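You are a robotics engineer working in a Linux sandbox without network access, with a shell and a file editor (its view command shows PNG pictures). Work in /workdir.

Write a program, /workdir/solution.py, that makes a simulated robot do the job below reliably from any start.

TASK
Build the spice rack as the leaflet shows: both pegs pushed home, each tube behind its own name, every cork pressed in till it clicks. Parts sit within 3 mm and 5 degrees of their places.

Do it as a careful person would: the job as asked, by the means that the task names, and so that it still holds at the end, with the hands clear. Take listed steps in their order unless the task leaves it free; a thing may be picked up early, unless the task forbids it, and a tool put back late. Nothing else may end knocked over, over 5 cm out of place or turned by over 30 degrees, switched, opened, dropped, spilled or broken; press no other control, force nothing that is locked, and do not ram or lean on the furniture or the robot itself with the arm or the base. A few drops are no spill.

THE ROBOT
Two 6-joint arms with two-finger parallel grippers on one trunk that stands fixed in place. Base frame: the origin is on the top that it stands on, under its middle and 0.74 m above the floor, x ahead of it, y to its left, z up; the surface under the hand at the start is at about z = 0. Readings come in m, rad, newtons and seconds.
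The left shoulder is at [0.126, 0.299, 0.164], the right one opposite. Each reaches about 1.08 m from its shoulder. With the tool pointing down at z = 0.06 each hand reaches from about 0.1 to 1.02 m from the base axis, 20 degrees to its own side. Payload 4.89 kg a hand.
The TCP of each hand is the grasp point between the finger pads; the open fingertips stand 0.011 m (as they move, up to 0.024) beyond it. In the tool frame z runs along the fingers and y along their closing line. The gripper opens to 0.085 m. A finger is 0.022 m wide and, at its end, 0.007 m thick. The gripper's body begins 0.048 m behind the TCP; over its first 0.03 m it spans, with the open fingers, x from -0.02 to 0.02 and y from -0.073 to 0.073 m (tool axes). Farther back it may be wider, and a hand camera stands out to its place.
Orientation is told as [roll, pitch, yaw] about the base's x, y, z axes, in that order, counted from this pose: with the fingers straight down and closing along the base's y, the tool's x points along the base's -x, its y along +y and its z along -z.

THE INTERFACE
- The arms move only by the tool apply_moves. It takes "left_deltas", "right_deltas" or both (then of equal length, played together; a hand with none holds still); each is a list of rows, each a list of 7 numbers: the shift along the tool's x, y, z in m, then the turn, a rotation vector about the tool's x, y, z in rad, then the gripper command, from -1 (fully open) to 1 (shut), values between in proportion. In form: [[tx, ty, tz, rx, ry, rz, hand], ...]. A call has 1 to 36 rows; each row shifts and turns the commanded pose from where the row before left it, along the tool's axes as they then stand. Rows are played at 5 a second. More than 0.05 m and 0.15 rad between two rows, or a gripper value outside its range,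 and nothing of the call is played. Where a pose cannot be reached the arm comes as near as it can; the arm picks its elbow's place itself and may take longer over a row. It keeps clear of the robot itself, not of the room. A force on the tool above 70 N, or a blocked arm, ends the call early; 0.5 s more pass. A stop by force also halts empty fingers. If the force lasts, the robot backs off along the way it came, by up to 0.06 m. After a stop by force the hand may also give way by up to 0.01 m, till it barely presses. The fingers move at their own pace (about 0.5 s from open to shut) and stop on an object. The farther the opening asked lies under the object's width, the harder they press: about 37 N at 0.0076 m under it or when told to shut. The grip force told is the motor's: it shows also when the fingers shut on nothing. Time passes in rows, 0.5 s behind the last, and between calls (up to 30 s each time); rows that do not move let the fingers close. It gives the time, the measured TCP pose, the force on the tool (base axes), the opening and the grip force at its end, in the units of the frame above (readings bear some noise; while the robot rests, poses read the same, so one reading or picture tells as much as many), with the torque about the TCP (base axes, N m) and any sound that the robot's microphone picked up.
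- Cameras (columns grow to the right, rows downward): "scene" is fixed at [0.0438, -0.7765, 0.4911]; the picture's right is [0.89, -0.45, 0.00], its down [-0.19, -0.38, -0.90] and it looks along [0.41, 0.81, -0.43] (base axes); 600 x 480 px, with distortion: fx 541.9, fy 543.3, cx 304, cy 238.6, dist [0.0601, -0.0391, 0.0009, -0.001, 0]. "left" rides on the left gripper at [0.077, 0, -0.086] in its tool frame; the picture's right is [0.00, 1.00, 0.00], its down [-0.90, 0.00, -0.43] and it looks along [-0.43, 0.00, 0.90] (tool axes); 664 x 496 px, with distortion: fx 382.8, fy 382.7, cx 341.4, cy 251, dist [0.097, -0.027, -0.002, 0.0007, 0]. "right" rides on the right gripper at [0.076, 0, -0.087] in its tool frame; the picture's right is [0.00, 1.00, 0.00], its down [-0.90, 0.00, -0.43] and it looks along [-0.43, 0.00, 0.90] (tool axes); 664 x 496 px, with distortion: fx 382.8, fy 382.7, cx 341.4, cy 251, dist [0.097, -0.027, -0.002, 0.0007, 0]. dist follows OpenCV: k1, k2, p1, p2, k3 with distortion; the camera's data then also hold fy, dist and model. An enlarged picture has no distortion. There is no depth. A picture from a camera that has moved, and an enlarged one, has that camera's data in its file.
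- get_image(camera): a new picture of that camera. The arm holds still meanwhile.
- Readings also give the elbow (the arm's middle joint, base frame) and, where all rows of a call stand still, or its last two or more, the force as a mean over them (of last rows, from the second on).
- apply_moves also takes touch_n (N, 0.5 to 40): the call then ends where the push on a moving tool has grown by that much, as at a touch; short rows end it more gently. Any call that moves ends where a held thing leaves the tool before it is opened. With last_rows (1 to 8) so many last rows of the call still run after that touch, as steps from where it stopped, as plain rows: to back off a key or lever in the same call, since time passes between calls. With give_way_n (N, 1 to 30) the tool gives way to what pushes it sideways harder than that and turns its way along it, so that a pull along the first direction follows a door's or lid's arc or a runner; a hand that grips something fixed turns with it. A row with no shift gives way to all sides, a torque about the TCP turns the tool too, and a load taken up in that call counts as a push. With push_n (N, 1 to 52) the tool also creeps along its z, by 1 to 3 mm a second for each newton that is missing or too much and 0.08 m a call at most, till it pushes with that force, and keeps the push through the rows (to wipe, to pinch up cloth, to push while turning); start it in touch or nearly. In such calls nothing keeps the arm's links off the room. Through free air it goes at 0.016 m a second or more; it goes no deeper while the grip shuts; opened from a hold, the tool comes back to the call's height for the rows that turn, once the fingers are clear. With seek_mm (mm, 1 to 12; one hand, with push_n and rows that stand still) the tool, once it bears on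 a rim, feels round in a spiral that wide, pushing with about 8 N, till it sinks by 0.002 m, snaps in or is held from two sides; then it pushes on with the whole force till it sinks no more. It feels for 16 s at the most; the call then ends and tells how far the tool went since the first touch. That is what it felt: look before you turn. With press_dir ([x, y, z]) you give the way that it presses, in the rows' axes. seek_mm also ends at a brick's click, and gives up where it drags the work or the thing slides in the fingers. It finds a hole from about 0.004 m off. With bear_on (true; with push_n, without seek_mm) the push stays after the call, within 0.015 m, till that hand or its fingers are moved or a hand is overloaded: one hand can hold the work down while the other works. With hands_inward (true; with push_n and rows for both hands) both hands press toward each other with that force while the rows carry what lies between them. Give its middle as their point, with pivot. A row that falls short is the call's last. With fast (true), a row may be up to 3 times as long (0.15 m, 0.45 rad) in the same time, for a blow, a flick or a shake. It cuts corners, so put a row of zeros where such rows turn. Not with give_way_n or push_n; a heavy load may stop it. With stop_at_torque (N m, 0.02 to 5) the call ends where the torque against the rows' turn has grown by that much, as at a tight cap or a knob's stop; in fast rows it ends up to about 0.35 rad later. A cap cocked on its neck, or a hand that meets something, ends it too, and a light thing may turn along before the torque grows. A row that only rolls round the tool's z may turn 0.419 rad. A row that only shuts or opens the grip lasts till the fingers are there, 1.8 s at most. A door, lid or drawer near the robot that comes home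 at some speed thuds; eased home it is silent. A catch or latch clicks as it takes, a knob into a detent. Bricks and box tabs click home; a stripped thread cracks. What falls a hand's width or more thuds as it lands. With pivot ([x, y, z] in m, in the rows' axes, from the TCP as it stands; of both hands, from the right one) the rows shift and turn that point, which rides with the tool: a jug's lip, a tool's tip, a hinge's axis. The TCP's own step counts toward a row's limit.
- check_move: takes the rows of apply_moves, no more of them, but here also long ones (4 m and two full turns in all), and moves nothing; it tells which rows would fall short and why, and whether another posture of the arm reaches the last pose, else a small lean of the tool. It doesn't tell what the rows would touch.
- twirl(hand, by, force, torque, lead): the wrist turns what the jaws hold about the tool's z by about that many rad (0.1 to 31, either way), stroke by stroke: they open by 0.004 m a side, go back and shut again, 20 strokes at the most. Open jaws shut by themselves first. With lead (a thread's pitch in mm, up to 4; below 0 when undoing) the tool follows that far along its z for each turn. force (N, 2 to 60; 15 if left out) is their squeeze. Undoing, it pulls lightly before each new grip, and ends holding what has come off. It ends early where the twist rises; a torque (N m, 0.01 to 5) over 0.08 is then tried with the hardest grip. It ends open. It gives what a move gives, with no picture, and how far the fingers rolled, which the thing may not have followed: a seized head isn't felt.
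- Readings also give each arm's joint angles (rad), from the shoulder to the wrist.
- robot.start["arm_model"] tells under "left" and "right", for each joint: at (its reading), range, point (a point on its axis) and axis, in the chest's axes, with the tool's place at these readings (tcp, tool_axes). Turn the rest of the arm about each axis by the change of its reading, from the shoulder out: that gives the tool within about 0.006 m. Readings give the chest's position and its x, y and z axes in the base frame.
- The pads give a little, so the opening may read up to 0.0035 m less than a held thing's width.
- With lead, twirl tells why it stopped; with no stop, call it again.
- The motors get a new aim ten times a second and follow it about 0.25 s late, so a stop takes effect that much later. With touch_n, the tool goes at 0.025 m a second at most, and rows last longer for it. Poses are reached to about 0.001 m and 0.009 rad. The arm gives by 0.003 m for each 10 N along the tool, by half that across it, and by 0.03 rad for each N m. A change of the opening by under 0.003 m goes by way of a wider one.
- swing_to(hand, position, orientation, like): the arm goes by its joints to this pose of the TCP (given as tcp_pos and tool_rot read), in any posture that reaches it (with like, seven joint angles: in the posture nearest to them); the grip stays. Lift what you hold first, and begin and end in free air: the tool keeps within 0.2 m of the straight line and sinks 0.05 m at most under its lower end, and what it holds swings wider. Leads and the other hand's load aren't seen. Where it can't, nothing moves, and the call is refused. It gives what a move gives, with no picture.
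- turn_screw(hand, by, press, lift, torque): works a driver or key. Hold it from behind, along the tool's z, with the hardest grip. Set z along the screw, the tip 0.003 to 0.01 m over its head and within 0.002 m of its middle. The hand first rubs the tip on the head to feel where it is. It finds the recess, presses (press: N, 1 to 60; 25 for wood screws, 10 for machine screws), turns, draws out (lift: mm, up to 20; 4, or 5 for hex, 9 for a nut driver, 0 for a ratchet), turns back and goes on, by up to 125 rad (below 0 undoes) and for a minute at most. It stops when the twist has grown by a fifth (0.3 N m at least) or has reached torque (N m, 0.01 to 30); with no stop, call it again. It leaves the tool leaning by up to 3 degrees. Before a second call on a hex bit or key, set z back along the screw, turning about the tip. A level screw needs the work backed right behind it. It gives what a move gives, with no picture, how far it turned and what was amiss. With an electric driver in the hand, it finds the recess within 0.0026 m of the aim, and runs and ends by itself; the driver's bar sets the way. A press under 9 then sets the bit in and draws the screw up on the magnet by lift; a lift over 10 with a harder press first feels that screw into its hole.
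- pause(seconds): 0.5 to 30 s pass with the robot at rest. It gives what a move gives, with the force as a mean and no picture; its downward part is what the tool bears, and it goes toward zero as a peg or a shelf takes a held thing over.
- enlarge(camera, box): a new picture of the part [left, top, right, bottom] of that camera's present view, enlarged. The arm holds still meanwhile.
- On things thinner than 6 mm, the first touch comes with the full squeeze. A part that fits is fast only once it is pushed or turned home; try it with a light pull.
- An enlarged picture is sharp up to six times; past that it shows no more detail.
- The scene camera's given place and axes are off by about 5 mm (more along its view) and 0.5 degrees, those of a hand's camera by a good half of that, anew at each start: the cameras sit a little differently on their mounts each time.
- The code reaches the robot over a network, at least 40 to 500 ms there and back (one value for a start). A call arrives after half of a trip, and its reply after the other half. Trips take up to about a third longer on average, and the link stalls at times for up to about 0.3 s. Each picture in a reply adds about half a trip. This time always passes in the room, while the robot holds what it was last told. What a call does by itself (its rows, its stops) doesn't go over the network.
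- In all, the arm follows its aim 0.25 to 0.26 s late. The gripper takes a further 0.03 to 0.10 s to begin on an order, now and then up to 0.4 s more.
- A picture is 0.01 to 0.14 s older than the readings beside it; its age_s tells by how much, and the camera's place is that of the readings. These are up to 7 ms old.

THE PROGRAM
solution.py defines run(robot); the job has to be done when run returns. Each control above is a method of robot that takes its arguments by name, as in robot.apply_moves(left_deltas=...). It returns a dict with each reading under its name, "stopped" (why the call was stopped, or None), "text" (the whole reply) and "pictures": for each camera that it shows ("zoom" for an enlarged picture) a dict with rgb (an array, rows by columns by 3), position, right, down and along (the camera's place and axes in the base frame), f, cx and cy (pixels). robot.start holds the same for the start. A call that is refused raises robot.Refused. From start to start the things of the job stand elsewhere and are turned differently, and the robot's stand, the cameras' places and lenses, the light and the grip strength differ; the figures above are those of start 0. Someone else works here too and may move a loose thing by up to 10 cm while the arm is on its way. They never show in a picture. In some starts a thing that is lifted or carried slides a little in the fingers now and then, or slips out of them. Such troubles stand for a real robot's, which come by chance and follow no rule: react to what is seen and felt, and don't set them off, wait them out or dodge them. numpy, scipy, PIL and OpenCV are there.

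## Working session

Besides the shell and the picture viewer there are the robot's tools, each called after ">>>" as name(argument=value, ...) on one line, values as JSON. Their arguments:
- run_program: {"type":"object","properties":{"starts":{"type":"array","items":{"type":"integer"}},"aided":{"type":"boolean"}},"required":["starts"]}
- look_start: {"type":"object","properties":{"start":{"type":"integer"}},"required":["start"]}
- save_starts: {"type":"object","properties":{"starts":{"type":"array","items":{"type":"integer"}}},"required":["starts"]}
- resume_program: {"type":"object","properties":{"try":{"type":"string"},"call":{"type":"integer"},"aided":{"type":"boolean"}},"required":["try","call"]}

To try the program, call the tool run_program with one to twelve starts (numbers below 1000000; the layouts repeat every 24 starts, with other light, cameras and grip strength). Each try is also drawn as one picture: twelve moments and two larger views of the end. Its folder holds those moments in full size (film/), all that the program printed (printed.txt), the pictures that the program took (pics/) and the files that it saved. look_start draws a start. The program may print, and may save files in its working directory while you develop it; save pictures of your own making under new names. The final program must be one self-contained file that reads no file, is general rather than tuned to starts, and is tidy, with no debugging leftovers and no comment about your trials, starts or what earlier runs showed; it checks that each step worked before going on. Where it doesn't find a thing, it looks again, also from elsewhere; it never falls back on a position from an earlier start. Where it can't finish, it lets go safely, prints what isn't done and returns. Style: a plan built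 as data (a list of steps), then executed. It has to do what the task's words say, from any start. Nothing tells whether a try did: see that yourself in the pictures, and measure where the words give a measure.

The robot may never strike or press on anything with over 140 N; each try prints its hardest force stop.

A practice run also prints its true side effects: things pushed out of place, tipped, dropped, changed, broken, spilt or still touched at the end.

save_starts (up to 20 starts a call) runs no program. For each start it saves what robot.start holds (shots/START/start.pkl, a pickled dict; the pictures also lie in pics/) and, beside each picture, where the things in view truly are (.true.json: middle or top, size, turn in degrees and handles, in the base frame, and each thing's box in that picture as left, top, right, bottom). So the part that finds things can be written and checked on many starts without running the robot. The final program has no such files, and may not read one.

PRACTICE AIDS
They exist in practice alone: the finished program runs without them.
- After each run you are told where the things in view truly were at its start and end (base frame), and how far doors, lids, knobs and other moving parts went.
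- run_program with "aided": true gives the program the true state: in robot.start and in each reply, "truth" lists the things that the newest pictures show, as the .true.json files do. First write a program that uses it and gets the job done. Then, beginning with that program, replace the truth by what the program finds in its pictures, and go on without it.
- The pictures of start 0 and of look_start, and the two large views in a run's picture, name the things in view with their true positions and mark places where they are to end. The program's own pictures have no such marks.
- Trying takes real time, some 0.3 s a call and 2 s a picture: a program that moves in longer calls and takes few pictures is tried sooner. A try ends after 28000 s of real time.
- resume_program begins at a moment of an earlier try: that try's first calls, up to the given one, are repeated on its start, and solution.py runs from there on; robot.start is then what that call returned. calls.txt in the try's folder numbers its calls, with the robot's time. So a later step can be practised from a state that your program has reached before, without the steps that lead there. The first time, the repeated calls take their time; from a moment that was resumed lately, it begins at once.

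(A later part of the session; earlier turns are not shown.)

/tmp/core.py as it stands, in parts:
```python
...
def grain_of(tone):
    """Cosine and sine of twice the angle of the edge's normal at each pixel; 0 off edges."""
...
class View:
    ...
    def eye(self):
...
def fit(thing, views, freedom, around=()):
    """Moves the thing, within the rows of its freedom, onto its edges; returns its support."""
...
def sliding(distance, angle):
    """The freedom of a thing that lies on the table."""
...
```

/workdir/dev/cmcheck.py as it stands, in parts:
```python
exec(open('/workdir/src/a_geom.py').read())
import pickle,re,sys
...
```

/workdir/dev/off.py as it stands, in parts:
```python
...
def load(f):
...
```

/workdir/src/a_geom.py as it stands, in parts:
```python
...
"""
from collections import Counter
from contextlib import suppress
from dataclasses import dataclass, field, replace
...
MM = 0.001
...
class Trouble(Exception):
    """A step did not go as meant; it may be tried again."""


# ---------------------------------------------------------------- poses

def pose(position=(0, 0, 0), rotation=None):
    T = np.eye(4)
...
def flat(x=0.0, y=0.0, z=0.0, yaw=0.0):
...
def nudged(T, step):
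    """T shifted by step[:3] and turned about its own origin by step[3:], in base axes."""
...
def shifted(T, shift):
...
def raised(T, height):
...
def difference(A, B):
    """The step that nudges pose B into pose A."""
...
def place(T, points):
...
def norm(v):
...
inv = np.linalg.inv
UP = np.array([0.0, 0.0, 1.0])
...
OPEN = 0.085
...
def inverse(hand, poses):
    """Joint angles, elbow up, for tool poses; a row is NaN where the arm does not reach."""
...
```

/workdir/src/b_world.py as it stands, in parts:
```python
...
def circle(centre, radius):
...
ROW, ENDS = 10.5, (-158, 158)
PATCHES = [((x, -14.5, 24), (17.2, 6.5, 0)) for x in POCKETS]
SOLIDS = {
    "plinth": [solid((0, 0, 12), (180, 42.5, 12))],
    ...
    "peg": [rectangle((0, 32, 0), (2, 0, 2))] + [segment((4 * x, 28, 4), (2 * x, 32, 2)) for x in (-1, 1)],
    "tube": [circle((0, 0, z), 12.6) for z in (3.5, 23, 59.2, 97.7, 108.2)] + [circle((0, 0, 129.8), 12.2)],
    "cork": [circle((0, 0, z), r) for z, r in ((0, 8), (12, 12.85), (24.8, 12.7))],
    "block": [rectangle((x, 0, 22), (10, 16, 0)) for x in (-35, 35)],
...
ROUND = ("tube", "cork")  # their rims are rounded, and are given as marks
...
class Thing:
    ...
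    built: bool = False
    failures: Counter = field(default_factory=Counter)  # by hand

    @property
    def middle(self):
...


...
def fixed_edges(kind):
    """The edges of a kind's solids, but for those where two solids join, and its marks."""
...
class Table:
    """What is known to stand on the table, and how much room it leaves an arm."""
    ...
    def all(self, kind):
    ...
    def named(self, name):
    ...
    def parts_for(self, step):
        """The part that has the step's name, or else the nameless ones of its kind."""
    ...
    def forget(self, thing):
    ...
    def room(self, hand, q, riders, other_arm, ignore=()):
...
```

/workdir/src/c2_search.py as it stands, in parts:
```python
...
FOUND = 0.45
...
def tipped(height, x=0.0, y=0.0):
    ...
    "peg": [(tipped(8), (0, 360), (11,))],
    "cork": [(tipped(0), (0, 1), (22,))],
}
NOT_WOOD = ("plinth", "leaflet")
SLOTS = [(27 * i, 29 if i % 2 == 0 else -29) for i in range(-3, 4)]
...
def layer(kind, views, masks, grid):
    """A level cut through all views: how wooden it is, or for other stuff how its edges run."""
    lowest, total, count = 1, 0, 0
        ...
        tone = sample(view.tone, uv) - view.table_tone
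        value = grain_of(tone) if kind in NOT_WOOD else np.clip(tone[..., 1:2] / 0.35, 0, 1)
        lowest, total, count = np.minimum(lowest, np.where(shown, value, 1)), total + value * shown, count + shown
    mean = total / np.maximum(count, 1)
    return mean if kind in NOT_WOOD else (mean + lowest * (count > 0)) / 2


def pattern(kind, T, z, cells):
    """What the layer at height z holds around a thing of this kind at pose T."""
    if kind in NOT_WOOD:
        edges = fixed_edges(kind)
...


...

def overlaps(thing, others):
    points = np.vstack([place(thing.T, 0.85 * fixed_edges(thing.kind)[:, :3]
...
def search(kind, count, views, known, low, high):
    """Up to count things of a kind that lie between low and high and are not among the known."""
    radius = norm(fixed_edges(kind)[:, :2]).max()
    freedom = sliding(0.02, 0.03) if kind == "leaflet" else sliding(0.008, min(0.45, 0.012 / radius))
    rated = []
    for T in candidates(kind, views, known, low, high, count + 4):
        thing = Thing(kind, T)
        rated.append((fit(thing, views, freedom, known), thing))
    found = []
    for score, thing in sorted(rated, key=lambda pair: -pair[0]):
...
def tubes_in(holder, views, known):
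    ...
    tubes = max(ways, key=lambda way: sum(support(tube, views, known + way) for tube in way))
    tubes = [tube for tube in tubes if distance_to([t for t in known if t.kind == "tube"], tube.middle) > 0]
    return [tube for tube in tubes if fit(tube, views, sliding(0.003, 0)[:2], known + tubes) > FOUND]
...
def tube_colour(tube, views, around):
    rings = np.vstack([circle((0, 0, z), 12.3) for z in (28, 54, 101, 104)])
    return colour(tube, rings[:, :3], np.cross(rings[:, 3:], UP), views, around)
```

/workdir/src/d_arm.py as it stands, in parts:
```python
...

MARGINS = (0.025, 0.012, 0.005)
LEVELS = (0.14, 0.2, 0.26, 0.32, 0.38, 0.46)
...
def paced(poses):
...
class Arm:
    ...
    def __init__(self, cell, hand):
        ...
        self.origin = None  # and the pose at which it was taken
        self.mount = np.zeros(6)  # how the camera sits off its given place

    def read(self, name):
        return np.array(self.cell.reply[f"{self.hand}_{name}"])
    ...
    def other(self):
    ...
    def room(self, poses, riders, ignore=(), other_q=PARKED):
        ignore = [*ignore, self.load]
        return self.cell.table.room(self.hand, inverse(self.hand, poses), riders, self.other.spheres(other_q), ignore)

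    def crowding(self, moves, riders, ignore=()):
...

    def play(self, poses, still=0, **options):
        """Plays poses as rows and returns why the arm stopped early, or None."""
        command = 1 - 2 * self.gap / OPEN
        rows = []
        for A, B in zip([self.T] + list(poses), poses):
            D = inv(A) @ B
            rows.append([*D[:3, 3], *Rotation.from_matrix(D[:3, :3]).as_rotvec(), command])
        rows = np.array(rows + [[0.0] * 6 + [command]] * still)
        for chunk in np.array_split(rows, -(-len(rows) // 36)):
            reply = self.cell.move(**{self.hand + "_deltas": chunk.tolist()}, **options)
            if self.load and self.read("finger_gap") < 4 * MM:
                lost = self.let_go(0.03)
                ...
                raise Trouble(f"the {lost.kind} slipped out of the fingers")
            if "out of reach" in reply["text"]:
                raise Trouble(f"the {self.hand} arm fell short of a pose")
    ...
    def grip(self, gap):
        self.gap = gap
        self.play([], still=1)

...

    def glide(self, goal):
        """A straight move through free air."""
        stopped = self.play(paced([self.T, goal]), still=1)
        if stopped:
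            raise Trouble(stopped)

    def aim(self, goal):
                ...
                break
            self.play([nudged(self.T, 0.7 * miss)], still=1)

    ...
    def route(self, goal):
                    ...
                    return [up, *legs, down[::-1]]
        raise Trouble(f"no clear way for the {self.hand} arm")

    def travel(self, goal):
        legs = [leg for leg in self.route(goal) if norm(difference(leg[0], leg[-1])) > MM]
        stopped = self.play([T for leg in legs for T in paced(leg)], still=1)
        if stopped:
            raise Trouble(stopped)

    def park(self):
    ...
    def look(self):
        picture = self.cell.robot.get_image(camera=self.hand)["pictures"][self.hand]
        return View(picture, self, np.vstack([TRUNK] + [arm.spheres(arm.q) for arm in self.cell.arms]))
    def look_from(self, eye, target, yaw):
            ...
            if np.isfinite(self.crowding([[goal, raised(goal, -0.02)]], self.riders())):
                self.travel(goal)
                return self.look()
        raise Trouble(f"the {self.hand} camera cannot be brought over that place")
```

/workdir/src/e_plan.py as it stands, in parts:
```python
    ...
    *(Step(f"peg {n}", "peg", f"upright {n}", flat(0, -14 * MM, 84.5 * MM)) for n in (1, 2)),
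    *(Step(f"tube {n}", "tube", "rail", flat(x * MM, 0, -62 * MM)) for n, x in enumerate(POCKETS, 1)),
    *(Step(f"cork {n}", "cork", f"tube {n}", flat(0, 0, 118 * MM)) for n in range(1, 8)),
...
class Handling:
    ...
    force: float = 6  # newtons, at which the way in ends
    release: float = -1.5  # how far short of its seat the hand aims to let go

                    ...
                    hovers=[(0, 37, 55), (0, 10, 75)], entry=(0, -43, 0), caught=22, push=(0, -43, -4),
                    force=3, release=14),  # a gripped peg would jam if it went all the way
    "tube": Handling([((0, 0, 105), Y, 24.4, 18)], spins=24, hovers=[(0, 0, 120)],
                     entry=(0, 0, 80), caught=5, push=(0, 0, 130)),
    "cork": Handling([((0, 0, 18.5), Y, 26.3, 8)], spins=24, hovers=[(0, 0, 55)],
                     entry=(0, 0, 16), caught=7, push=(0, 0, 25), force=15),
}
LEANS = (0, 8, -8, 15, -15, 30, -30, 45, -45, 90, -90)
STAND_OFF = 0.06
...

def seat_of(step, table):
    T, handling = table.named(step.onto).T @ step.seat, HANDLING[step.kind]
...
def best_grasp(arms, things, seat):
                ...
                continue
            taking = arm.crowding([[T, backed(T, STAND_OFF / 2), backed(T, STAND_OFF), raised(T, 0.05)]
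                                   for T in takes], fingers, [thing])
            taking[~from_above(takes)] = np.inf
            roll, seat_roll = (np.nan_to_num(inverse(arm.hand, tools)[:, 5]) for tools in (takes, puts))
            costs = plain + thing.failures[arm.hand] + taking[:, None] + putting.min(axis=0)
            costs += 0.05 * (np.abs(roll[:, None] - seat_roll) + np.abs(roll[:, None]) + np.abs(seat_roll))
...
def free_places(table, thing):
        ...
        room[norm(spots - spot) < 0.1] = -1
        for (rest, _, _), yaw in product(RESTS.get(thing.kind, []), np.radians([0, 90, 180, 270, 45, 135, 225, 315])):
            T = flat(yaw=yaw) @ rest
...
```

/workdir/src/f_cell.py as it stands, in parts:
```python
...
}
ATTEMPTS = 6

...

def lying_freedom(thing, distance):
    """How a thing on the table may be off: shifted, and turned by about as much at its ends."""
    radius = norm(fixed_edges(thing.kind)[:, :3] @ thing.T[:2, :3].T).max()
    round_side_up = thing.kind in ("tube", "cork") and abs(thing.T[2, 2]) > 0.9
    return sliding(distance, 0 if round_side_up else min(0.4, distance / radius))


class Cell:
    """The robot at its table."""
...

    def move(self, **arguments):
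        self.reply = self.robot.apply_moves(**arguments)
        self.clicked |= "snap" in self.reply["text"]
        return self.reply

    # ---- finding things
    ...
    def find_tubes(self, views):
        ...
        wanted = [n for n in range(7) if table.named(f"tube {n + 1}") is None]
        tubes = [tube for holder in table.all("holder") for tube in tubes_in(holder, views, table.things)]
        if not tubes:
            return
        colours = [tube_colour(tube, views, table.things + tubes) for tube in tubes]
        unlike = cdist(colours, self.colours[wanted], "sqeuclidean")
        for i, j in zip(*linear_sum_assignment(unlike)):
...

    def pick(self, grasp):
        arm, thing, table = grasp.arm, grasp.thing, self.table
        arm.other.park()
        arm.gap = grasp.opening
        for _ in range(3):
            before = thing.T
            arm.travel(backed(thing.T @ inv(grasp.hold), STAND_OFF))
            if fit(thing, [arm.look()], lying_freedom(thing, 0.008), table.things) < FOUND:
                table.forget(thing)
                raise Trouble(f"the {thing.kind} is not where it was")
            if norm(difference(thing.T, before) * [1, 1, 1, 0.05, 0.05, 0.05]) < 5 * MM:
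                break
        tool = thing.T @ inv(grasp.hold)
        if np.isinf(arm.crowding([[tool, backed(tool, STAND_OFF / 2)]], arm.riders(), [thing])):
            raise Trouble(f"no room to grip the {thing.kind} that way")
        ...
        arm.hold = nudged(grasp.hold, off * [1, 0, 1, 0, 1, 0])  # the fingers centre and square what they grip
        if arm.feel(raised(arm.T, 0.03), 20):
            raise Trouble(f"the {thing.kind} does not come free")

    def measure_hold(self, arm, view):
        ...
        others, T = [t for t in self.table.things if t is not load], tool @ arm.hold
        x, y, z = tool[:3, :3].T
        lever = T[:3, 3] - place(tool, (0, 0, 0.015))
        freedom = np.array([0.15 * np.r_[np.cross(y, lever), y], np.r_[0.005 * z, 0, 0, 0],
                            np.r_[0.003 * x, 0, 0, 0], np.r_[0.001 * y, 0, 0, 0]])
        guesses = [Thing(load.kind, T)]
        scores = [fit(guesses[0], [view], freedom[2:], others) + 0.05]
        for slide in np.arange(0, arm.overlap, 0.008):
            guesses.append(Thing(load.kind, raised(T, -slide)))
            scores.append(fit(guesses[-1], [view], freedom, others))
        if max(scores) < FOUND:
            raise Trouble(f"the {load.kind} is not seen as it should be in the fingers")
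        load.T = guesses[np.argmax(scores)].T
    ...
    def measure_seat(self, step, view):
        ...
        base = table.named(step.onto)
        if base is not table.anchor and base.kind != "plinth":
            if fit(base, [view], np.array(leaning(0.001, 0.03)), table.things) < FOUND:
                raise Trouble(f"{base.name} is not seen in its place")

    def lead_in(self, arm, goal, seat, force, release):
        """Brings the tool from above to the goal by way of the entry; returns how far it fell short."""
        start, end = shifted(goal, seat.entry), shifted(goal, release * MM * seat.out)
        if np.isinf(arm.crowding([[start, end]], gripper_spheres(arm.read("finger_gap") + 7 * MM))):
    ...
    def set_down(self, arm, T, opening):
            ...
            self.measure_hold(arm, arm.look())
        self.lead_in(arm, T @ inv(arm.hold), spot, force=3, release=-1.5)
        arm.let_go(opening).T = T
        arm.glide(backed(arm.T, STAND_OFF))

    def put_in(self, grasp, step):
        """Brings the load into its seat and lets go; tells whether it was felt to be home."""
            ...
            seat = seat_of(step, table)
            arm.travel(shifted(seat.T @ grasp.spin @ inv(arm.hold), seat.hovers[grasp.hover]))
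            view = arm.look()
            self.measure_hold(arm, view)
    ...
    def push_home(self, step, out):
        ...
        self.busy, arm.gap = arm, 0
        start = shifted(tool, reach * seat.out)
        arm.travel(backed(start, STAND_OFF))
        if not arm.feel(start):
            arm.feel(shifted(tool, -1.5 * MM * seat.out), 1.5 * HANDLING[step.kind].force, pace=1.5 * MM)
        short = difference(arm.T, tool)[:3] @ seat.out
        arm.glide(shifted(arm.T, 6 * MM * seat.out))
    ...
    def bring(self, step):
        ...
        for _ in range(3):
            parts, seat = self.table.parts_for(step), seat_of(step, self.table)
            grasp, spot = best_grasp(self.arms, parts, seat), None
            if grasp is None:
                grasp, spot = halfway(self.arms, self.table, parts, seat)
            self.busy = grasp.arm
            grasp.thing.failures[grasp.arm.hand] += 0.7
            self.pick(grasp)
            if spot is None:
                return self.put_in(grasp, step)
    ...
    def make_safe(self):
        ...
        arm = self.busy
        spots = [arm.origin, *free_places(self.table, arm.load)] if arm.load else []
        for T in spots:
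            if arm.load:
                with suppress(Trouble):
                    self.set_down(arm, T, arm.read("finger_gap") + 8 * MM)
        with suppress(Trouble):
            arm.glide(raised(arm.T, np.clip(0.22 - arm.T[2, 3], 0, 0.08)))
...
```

```bash
cd /workdir; python3 - <<'E'
def sub(p, *pairs):
    s = open(p).read()
    for a, b in pairs:
        assert s.count(a) == 1, (p, s.count(a), a[:70])
        s = s.replace(a, b)
    open(p, 'w').write(s)

sub('src/a_geom.py',
('from collections import Counter\n', 'import re\nfrom collections import Counter\n'),
('''    """A step did not go as meant; it may be tried again."""
''', '''    """A step did not go as meant; it may be tried again."""


class NoWay(Trouble):
    """An arm has no way to a pose, and has not moved."""
'''))

sub('src/b_world.py',
('''    "tube": [circle((0, 0, z), 12.6) for z in (3.5, 23, 59.2, 97.7, 108.2)] + [circle((0, 0, 129.8), 12.2)],
    "cork": [circle((0, 0, z), r) for z, r in ((0, 8), (12, 12.85), (24.8, 12.7))],''',
'''    "tube": [circle((0, 0, z), r) for z, r in ((3.5, 12.4), *LABEL_RIMS, (129.8, 11.8))],
    "cork": [circle((0, 0, z), r) for z, r in ((0, 7.8), (12, 12.85), (24.8, 12.7))],'''),
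('SOLIDS = {', 'LABEL_RIMS = [(z, 12.6) for z in (23, 59.2, 97.7, 108.2)]\nSOLIDS = {'),
('''    failures: Counter = field(default_factory=Counter)  # by hand
''', '''    failures: Counter = field(default_factory=Counter)  # by hand
    way_out: np.ndarray = field(default_factory=lambda: 0.03 * UP)  # the shift that takes it off its place
'''))

sub('src/c2_search.py',
('''    "cork": [(tipped(0), (0, 1), (22,))],
''', '''    "cork": [(tipped(0), (0, 1), (22,)), (tipped(25, x=180), (0, 1), (10,)), (tipped(13, x=90), (0, 360), (15,))],
    "tube": [(tipped(0), (0, 1), (40, 100)), (tipped(12.6, x=90), (0, 360), (15,))],
'''),
('''    """A level cut through all views: how wooden it is, or for other stuff how its edges run."""''',
 '''    """A level cut through all views: how its edges run, or how far it has the kind's colour."""'''),
('''        value = grain_of(tone) if kind in NOT_WOOD else np.clip(tone[..., 1:2] / 0.35, 0, 1)
''', '''        tint = norm(tone)[..., None] if kind == "tube" else tone[..., 1:2]  # wood is redder than the table
        value = grain_of(tone) if kind in GREY else np.clip(tint / 0.35, 0, 1)
'''),
('return mean if kind in NOT_WOOD', 'return mean if kind in GREY'),
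('    if kind in NOT_WOOD:', '    if kind in GREY:'),
('NOT_WOOD = ', 'GREY = '),
('''    radius = norm(fixed_edges(kind)[:, :2]).max()
    freedom = sliding(0.02, 0.03) if kind == "leaflet" else sliding(0.008, min(0.45, 0.012 / radius))
    rated = []
    for T in candidates(kind, views, known, low, high, count + 4):
        thing = Thing(kind, T)
''', '''    rated = []
    for T in candidates(kind, views, known, low, high, count + 4):
        thing = Thing(kind, T)
        freedom = sliding(0.02, 0.03) if kind == "leaflet" else lying_freedom(thing, 0.008)
'''),
('''def overlaps(thing, others):''', '''def lying_freedom(thing, distance):
    """How a thing on the table may be off: shifted, and turned by a little more at its ends."""
    radius = norm(fixed_edges(thing.kind)[:, :3] @ thing.T[:2, :3].T).max()
    on_end = thing.kind in ROUND and abs(thing.T[2, 2]) > 0.9
    return sliding(distance, 0 if on_end else min(0.45, 1.5 * distance / radius))


def overlaps(thing, others):'''),
('''    tubes = [tube for tube in tubes if distance_to''', '''    tubes = [tube for tube in tubes if distance_to'''),
('circle((0, 0, z), 12.3) for z in (28, 54, 101, 104)', 'circle((0, 0, z), 12.6) for z in (28, 54, 101, 104)'))

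sub('src/d_arm.py',
('''        self.mount = np.zeros(6)  # how the camera sits off its given place
''', '''        self.mount = np.zeros(6)  # how the camera sits off its given place
        self.refused = []  # poses that the robot has said it cannot reach
'''),
('''        ignore = [*ignore, self.load]
        return self.cell.table.room(self.hand, inverse(self.hand, poses), riders, self.other.spheres(other_q), ignore)
''', '''        """As Table.room, with the poses that the robot has refused as further obstacles."""
        poses = np.reshape(poses, (-1, 4, 4))
        things, robot = self.cell.table.room(self.hand, inverse(self.hand, poses), riders,
                                             self.other.spheres(other_q), [*ignore, self.load])
        for T in self.refused:
            unlike = norm((poses - T)[:, :3, 3]) + 0.06 * norm((poses - T)[:, :3, :3].reshape(-1, 9))
            robot = np.minimum(robot, unlike[:, None] - 0.015)
        return things, robot
'''),
('''    def play(self, poses, still=0, **options):
        """Plays poses as rows and returns why the arm stopped early, or None."""
        command = 1 - 2 * self.gap / OPEN
        rows = []
        for A, B in zip([self.T] + list(poses), poses):
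            D = inv(A) @ B
            rows.append([*D[:3, 3], *Rotation.from_matrix(D[:3, :3]).as_rotvec(), command])
        rows = np.array(rows + [[0.0] * 6 + [command]] * still)
        for chunk in np.array_split(rows, -(-len(rows) // 36)):
            reply = self.cell.move(**{self.hand + "_deltas": chunk.tolist()}, **options)
            if self.load''', '''    def rows(self, poses):
        """The argument that tells the robot to pass through these poses."""
        steps = [difference(inv(A) @ B, np.eye(4)) for A, B in zip([self.T, *poses], poses)]
        return {self.hand + "_deltas": [[*step.tolist(), 1 - 2 * self.gap / OPEN] for step in steps]}

    def falls_short(self, reply, poses):
        """Tells whether the reply names a pose as out of reach, and remembers that pose."""
        row = re.search(r"(out of reach|fall short)\\D*(\\d+)", reply["text"])
        if row:
            self.refused.append(poses[int(row[2]) - 1])
        return row is not None

    def play(self, poses, **options):
        """Plays poses as rows and returns why the arm stopped early, or None."""
        for chunk in np.array_split(poses, -(-len(poses) // ROWS)):
            reply = self.cell.call("apply_moves", **self.rows(chunk), **options)
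            if self.load'''),
('''            if "out of reach" in reply["text"]:''', '''            if self.falls_short(reply, chunk):'''),
('self.play([], still=1)', 'self.play([self.T])'),
('''        stopped = self.play(paced([self.T, goal]), still=1)
        if stopped:
            raise Trouble(stopped)
''', '''        self.follow(paced([self.T, goal]))
'''),
('''    def glide(self, goal):
        """A straight move through free air."""
''', '''    def follow(self, poses):
        """A move through free air."""
        stopped = self.play([*poses, poses[-1]])
        if stopped:
            raise Trouble(stopped)

    def glide(self, goal):
'''),
('self.play([nudged(self.T, 0.7 * miss)], still=1)', 'self.follow([nudged(self.T, 0.7 * miss)])'),
('raise Trouble(f"no clear way for the {self.hand} arm")', 'raise NoWay(f"no clear way for the {self.hand} arm")'),
('''    def travel(self, goal):
        legs = [leg for leg in self.route(goal) if norm(difference(leg[0], leg[-1])) > MM]
        stopped = self.play([T for leg in legs for T in paced(leg)], still=1)
        if stopped:
            raise Trouble(stopped)
''', '''    def travel(self, goal, then=()):
        """Goes to the goal once the robot has confirmed the route, and the poses that are to follow."""
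        for _ in range(3):
            legs = [leg for leg in self.route(goal) if norm(difference(leg[0], leg[-1])) > MM]
            poses = [T for leg in legs for T in paced(leg)] or [goal]
            some = [*poses[::-1][::len(poses) // (ROWS - len(then)) + 1][::-1], *then]
            if not self.falls_short(self.cell.call("check_move", **self.rows(some)), some):
                return self.follow(poses)
        raise NoWay(f"the {self.hand} arm would meet the robot's body")
'''),
('''        picture = self.cell.robot.get_image(camera=self.hand)["pictures"][self.hand]''',
 '''        picture = self.cell.call("get_image", camera=self.hand)["pictures"][self.hand]'''),
('''                self.travel(goal)
                return self.look()
        raise Trouble(''', '''                with suppress(NoWay):
                    self.travel(goal)
                    return self.look()
        raise NoWay('''),
('MARGINS = (0.025', 'ROWS = 36\nGIVE = 0.3 * MM  # how far the arm gives for each newton\nMARGINS = (0.025'))

sub('src/e_plan.py',
('''Step(f"tube {n}", "tube", "rail", flat(x * MM, 0, -62 * MM))''', '''Step(f"tube {n}", "tube", "plinth", flat(x * MM, ROW * MM, 14 * MM))'''),
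('''    release: float = -1.5  # how far short of its seat the hand aims to let go''', '''    release: float = 0  # how far short of its seat the hand lets go'''),
('force=3, release=14)', 'force=3, release=15)'),
('''Handling([((0, 0, 105), Y, 24.4, 18)], spins=24, hovers=[(0, 0, 120)],
                     entry=(0, 0, 80), caught=5, push=(0, 0, 130)),''',
 '''Handling([((0, 0, 105), Y, 24.8, 18), ((0, 0, 112), Y, 24.8, 4)], spins=24, hovers=[(0, 0, 120)],
                     entry=(0, 0, 80), caught=4, push=(0, 0, 130), force=10),'''),
('''Handling([((0, 0, 18.5), Y, 26.3, 8)], spins=24, hovers=[(0, 0, 55)],
                     entry=(0, 0, 16), caught=7, push=(0, 0, 25), force=15),''',
 '''Handling([((0, 0, 18.5), Y, 26.3, 8), ((0, 0, 13), Y, 26.3, 4)], spins=24, hovers=[(0, 0, 55)],
                     entry=(0, 0, 16), caught=7, push=(0, 0, 25.5), force=12),'''),
('45, -45, 90, -90)', '45, -45, 90, -90, 135, -135, 180)'),
('''def seat_of(step, table):''', '''def taking(tool):
    """The poses that the tool passes as it takes a thing at this pose."""
    return [backed(tool, STAND_OFF), backed(tool, STAND_OFF / 2), tool, raised(tool, 0.03), raised(tool, 0.08)]


def seat_of(step, table):'''),
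('''            taking = arm.crowding([[T, backed(T, STAND_OFF / 2), backed(T, STAND_OFF), raised(T, 0.05)]
                                   for T in takes], fingers, [thing])
            taking[~from_above(takes)] = np.inf
''', '''            getting = arm.crowding([taking(T) for T in takes], fingers, [thing])
            getting[~from_above(takes)] = np.inf
'''),
('taking[:, None]', 'getting[:, None]'),
('RESTS.get(thing.kind, [])', 'RESTS[thing.kind]'))

sub('src/f_cell.py',
('''def lying_freedom(thing, distance):
    """How a thing on the table may be off: shifted, and turned by about as much at its ends."""
    radius = norm(fixed_edges(thing.kind)[:, :3] @ thing.T[:2, :3].T).max()
    round_side_up = thing.kind in ("tube", "cork") and abs(thing.T[2, 2]) > 0.9
    return sliding(distance, 0 if round_side_up else min(0.4, distance / radius))
''', '''def held_freedom(tool, T):
    """How a thing at pose T may be off in the fingers of the tool, if it has not slid."""
    x, y, z = tool[:3, :3].T
    lever = T[:3, 3] - place(tool, (0, 0, 0.015))
    shifts = [np.r_[shift, 0, 0, 0] for shift in (0.003 * x, 0.0025 * y)]
    return np.array(shifts + [np.r_[np.cross(axis, lever), axis] for axis in (0.01 * x, 0.015 * y, 0.01 * z)])
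'''),
('''    def move(self, **arguments):
        self.reply = self.robot.apply_moves(**arguments)
        self.clicked |= "snap" in self.reply["text"]
        return self.reply
''', '''    def call(self, control, **arguments):
        reply = getattr(self.robot, control)(**arguments)
        self.clicked |= "snap" in reply["text"]
        if control == "apply_moves":
            self.reply = reply
        return reply
'''),
('''        tubes = [tube for holder in table.all("holder") for tube in tubes_in(holder, views, table.things)]
        if not tubes:
''', '''        tubes = [tube for holder in table.all("holder") for tube in tubes_in(holder, views, table.things)]
        if len(tubes) < len(wanted):
            tubes += search("tube", len(wanted) - len(tubes), views, table.things + tubes, table.low, table.high)
        if not tubes:
'''),
('''        arm.other.park()
        arm.gap = grasp.opening
        for _ in range(3):
            before = thing.T
            arm.travel(backed(thing.T @ inv(grasp.hold), STAND_OFF))
            if fit(thing, [arm.look()], lying_freedom(thing, 0.008), table.things) < FOUND:
                table.forget(thing)
                raise Trouble(f"the {thing.kind} is not where it was")
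            if norm(difference(thing.T, before) * [1, 1, 1, 0.05, 0.05, 0.05]) < 5 * MM:
                break
        tool = thing.T @ inv(grasp.hold)
''', '''        for _ in range(3):
            before = thing.T
            if fit(thing, [arm.look()], lying_freedom(thing, 0.008), table.things) < FOUND:
                table.forget(thing)
                raise Trouble(f"the {thing.kind} is not where it was")
            tool = thing.T @ inv(grasp.hold)
            if norm(difference(thing.T, before) * [1, 1, 1, 0.05, 0.05, 0.05]) < 5 * MM:
                break
            arm.travel(backed(tool, STAND_OFF), then=taking(tool))
'''),
('''    def pick(self, grasp):
''', '''    def reach_for(self, step):
        """Brings a hand before a part; returns the grasp, and where it has to be set down first, if at all."""
        for _ in range(12):
            parts, seat = self.table.parts_for(step), seat_of(step, self.table)
            grasp, spot = best_grasp(self.arms, parts, seat), None
            if grasp is None:
                grasp, spot = halfway(self.arms, self.table, parts, seat)
            arm, tool = grasp.arm, grasp.thing.T @ inv(grasp.hold)
            grasp.thing.failures[arm.hand] += 0.7
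            arm.other.park()
            self.busy, arm.gap = arm, grasp.opening
            with suppress(NoWay):
                arm.travel(backed(tool, STAND_OFF), then=taking(tool))
                return grasp, spot
        raise Trouble(f"no {step.kind} can be reached")

    def pick(self, grasp):
'''),
('''        if arm.feel(raised(arm.T, 0.03), 20):
            raise Trouble(f"the {thing.kind} does not come free")
''', '''        if arm.feel(shifted(arm.T, thing.way_out), 12):
            arm.feel(tool)
            arm.let_go(grasp.opening)
            raise Trouble(f"the {thing.kind} does not come free")
        thing.way_out = 0.03 * UP
'''),
('''        x, y, z = tool[:3, :3].T
        lever = T[:3, 3] - place(tool, (0, 0, 0.015))
        freedom = np.array([0.15 * np.r_[np.cross(y, lever), y], np.r_[0.005 * z, 0, 0, 0],
                            np.r_[0.003 * x, 0, 0, 0], np.r_[0.001 * y, 0, 0, 0]])
        guesses = [Thing(load.kind, T)]
        scores = [fit(guesses[0], [view], freedom[2:], others) + 0.05]
        for slide in np.arange(0, arm.overlap, 0.008):
            guesses.append(Thing(load.kind, raised(T, -slide)))
            scores.append(fit(guesses[-1], [view], freedom, others))
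''', '''        firm = held_freedom(tool, T)
        slid = np.vstack([np.r_[0.004 * UP, 0, 0, 0], firm])
        swung = slid[[4, 0, 1, 2]] * [[10], [1], [1], [1]]
        guesses, scores = [Thing(load.kind, T)], []
        scores.append(fit(guesses[0], [view], firm, others))
        for slide, (freedom, doubt) in product(np.arange(0, arm.overlap, 0.008), ((slid, 0.06), (swung, 0.14))):
            if max(scores) + doubt < 0.85:
                guesses.append(Thing(load.kind, raised(T, -slide)))
                scores.append(fit(guesses[-1], [view], freedom, others) - doubt)
'''),
('''        if max(scores) < FOUND:
            raise Trouble(f"the {load.kind} is not seen''', '''        if max(scores) < FOUND - 0.05:
            raise Trouble(f"the {load.kind} is not seen'''),
('''        if base is not table.anchor and base.kind != "plinth":
            if fit(base, [view], np.array(leaning(0.001, 0.03)), table.things) < FOUND:
                raise Trouble(f"{base.name} is not seen in its place")
''', '''        before = base.T
        if base.kind == "plinth":
            if fit(base, [view], sliding(0.0015, 0.004), table.things) < FOUND:
                base.T = before
        elif fit(base, [view], np.array(leaning(0.001, 0.03)), table.things) < FOUND:
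            base.T = before
            raise Trouble(f"{base.name} is not seen in its place")
'''),
('''    def lead_in(self, arm, goal, seat, force, release):''', '''    def lead_in(self, arm, goal, seat, force, release=0):'''),
('shifted(goal, release * MM * seat.out)', 'shifted(goal, (release * MM - force * GIVE) * seat.out)'),
('force=3, release=-1.5)', 'force=4)'),
('''            arm.travel(shifted(seat.T @ grasp.spin @ inv(arm.hold), seat.hovers[grasp.hover]))
''', '''            goal = seat.T @ grasp.spin @ inv(arm.hold)
            arm.travel(shifted(goal, seat.hovers[grasp.hover]), then=[shifted(goal, seat.entry), goal])
'''),
('''        arm.travel(backed(start, STAND_OFF))
        if not arm.feel(start):
            arm.feel(shifted(tool, -1.5 * MM * seat.out), 1.5 * HANDLING[step.kind].force, pace=1.5 * MM)
''', '''        arm.travel(backed(start, STAND_OFF), then=[start, tool])
        if not arm.feel(start):
            arm.feel(shifted(tool, -force * GIVE * seat.out), force, pace=1.5 * MM)
'''),
('''        start = shifted(tool, reach * seat.out)
''', '''        start, force = shifted(tool, reach * seat.out), 1.5 * HANDLING[step.kind].force
'''),
('''        arm.glide(backed(arm.T, STAND_OFF))
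        return short < 1.5 * MM
''', '''        arm.glide(backed(arm.T, STAND_OFF))
        return short < 2 * MM
'''),
('''            parts, seat = self.table.parts_for(step), seat_of(step, self.table)
            grasp, spot = best_grasp(self.arms, parts, seat), None
            if grasp is None:
                grasp, spot = halfway(self.arms, self.table, parts, seat)
            self.busy = grasp.arm
            grasp.thing.failures[grasp.arm.hand] += 0.7
            self.pick(grasp)
''', '''            grasp, spot = self.reach_for(step)
            self.pick(grasp)
'''),
('''        for _ in range(3):
            out = self.check(step)
            if home and out < 2.5 * MM:
                return
            home = self.push_home(step, out)
        raise Trouble("it does not go home")
''', '''        seat = seat_of(step, self.table)
        unsure = (2.5 + 2.5 * seat.out[2]) * MM  # from above, a height is seen less exactly
        out = self.check(step)
        for pushes in range(3):
            if home and (out < unsure or pushes == 2):
                return
            if pushes < 2:
                home, out = self.push_home(step, out), self.check(step)
        thing = self.table.named(step.name)
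        thing.T, thing.built, thing.way_out = shifted(thing.T, out * seat.out), False, seat.entry
        raise Trouble("it does not go home, and is taken out again")
'''),
('''        spots = [arm.origin, *free_places(self.table, arm.load)] if arm.load else []
        for T in spots:
            if arm.load:
                with suppress(Trouble):
                    self.set_down(arm, T, arm.read("finger_gap") + 8 * MM)
''', '''        opening = arm.read("finger_gap") + 8 * MM
        for T in [arm.origin, *free_places(self.table, arm.load)] if arm.load else []:
            if arm.load:
                with suppress(Trouble):
                    self.set_down(arm, T, opening)
        if arm.load:
            with suppress(Trouble):
                arm.feel(raised(arm.T, -arm.T[2, 3]), 3)
        if arm.load:
            self.table.forget(arm.let_go(opening))
'''),
('ATTEMPTS = 6', 'ATTEMPTS = 7'))
E
grep -n "play(\|still" src/*.py
```

```text
src/d_arm.py:115:    def play(self, poses, **options):
src/d_arm.py:131:        self.play([self.T])
src/d_arm.py:141:        stopped = self.play([*poses, poses[-1]])
src/d_arm.py:160:        return self.play(straight(self.T, goal, count), touch_n=force) is not None
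```

```bash
cd /workdir && ls && ls src dev && wc -l src/*.py && cat dev/build.sh && cat dev/wrap.py
```

```text
dev
pics
runs
shots
solution.py
src
start0
dev:
a.png
b.png
b_with_pads.py.txt
build.sh
c1_with_pads.py.txt
cal0.npy
cmcheck.py
fitdims.py
kin.py
lib0.py
lib1.py
lib2.py
m0.png
m1.png
m2.png
m3.png
mk.py
mont.py
mounts.pkl
off.py
ortho.py
rec.py
tiles.py
truth.pkl
truth.py
views.py
vis0.py
wrap.py

src:
a_geom.py
b_world.py
c1_edges.py
c2_search.py
d_arm.py
e_plan.py
f_cell.py
  182 src/a_geom.py
  181 src/b_world.py
  232 src/c1_edges.py
  174 src/c2_search.py
  226 src/d_arm.py
  187 src/e_plan.py
  387 src/f_cell.py
 1569 total
#!/bin/bash
cd /workdir; cat src/*.py > /tmp/core.py; python3 -m pyflakes /tmp/core.py 2>/dev/null
if [ "$1" = final ]; then cp /tmp/core.py solution.py; else cat /tmp/core.py dev/wrap.py > solution.py; fi
python3 -c "import ast;ast.parse(open('/workdir/solution.py').read())"; wc -l /tmp/core.py


# ================= dev logging (not part of the final program)
import pickle as _pk, time as _tm, traceback as _tb, sys as _sys
np.set_printoptions(precision=1, suppress=True, linewidth=200)
_L = open('log.txt', 'w'); _REC = []; _N = [0]; _CELL = [None]
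def _log(*a): print(*a, file=_L, flush=True)
_print = print
def print(*a, **k):
    _print(*a, **k)
    if 'file' not in k: _log('!!', *a)
_look0 = Arm.look
def _look(self):
    v = _look0(self); v.n = _N[0]; _N[0] += 1
    _REC.append(('view', v.n, self.hand, {a.hand: (a.q, float(a.read('finger_gap'))) for a in self.cell.arms}, self.T, {k: x for k, x in v.lens.items() if k != 'rgb'})); return v
Arm.look = _look
_fit0 = fit
def fit(thing, views, freedom, around=()):
    T0 = thing.T; who = _sys._getframe(1).f_code.co_name; s = _fit0(thing, views, freedom, around)
    if who == '<listcomp>': who = _sys._getframe(2).f_code.co_name
    if who not in ('search', 'calibrate', 'tubes_in'):
        d = difference(thing.T, T0); d[:3] = thing.middle - Thing(thing.kind, T0).middle
        R = views[0].arm.T[:3, :3]; d = np.r_[d[:3] @ R, d[3:] @ R]
        _log(f'   fit {who} {thing.kind} v{[v.n for v in views] if len(views) < 4 else len(views)} s={s:.2f} d={d * 1e3}')
        _REC.append(('fit', who, thing.kind, T0, thing.T, [v.n for v in views], {v.arm.hand: v.arm.mount for v in views}, np.array(freedom), [(t.kind, t.T) for t in around if t is not thing], s))
    return s
_move0 = Cell.move
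_CALLS = [0]
def _move(self, **k):
    r = _move0(self, **k); h = next(iter(k))[:-7]; _CALLS[0] += 1
    ex = [l for l in r['text'].split('\n') if not l.startswith(('time_s', 'left_', 'right_', 'chest', 'left joints', 'right joints', 'truth', 'stops so far')) and l.strip()]
    if ex or r['stopped'] or 'touch_n' in k or norm(np.array(r[h + '_ft_force'])) > 3:
        _log(f"   call {_CALLS[0] + _N[0]} t={r['time_s']:.0f} {h} {_sys._getframe(3).f_code.co_name} F={np.array(r[h + '_ft_force'])} gap={r[h + '_finger_gap']}", *[e[:110] for e in ex])
    return r
Cell.move = _move
def _wrap(cls, name, say):
    f = getattr(cls, name)
    def g(self, *a, **k):
        r = None
        try:
            r = f(self, *a, **k); return r
        finally:
            _log(say(self, r, *a))
    setattr(cls, name, g)
_wrap(Cell, 'lead_in', lambda s, r, arm, *a: f'   short {r if r is None else round(r * 1e3, 1)}')
_wrap(Cell, 'take_stock', lambda s, r, v: f'stock {dict(Counter(t.kind for t in s.table.things))} {s.table.low * 1e3} {s.table.high * 1e3}')
_wrap(Cell, 'stands_out', lambda s, r, *a: f'   out {r if r is None else round(r * 1e3, 1)}')
_wrap(Cell, 'push_home', lambda s, r, *a: f'   pushed {r}')
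_mh0 = Cell.measure_hold
def _mh(self, arm, view):
    h = arm.hold; k = arm.load.kind; m = Thing(k, h).middle; _mh0(self, arm, view); d = difference(arm.hold, h); d[:3] = Thing(k, arm.hold).middle - m
    _log(f'   HOLD {k} v{view.n} {d * 1e3}')
    if self.table.named('rail'):
        p = Thing('plinth', self.table.named('plinth').T); r = Thing('rail', self.table.named('rail').T); o = [t for t in self.table.things if t.kind not in ('plinth', 'rail')]
        sp = _fit0(p, [view], sliding(0.006, 0.025), o + [r]); sr = _fit0(r, [view], sliding(0.006, 0.025), o)
        x = place(inv(p.T), arm.load.middle)[0]; _log(f'   rail on plinth {sp:.2f} {sr:.2f} {place(inv(p.T) @ r.T, (x, 0, 0))[:2] * 1e3 - (x * 1e3, 10.5)}')
Cell.measure_hold = _mh
_pick0 = Cell.pick
def _pick(self, g):
    _log(f"pick {g.thing.kind} {g.thing.name} at {g.thing.middle * 1e3} {g.arm.hand} cost {g.cost:.1f} lean {np.degrees(np.arccos(np.clip(-g.hold[2, 2], -1, 1))):.0f} call {_CALLS[0] + _N[0]}"); _pick0(self, g)
Cell.pick = _pick
_build0 = Cell.carry_out
def _build(self, st):
    _CELL[0] = self
    _REC.append(('state', st.name, _CALLS[0] + _N[0], [(t.kind, t.T, t.name, t.built) for t in self.table.things], {a.hand: a.mount for a in self.arms}, self.table.low, self.table.high, self.colours))
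    _log(f"== {st.name} call {_CALLS[0] + _N[0]} t={self.reply['time_s']:.0f}"); return _build0(self, st)
Cell.carry_out = _build
_run0 = run
def run(robot):
    t0 = _tm.time()
    try: _run0(robot)
    except Exception: print(_tb.format_exc()[-900:])
    _print(f'real {_tm.time() - t0:.0f}s cpu {_tm.process_time():.0f}s calls {_CALLS[0]} pics {_N[0]}')
    _pk.dump(_REC, open('rec.pkl', 'wb'))
```

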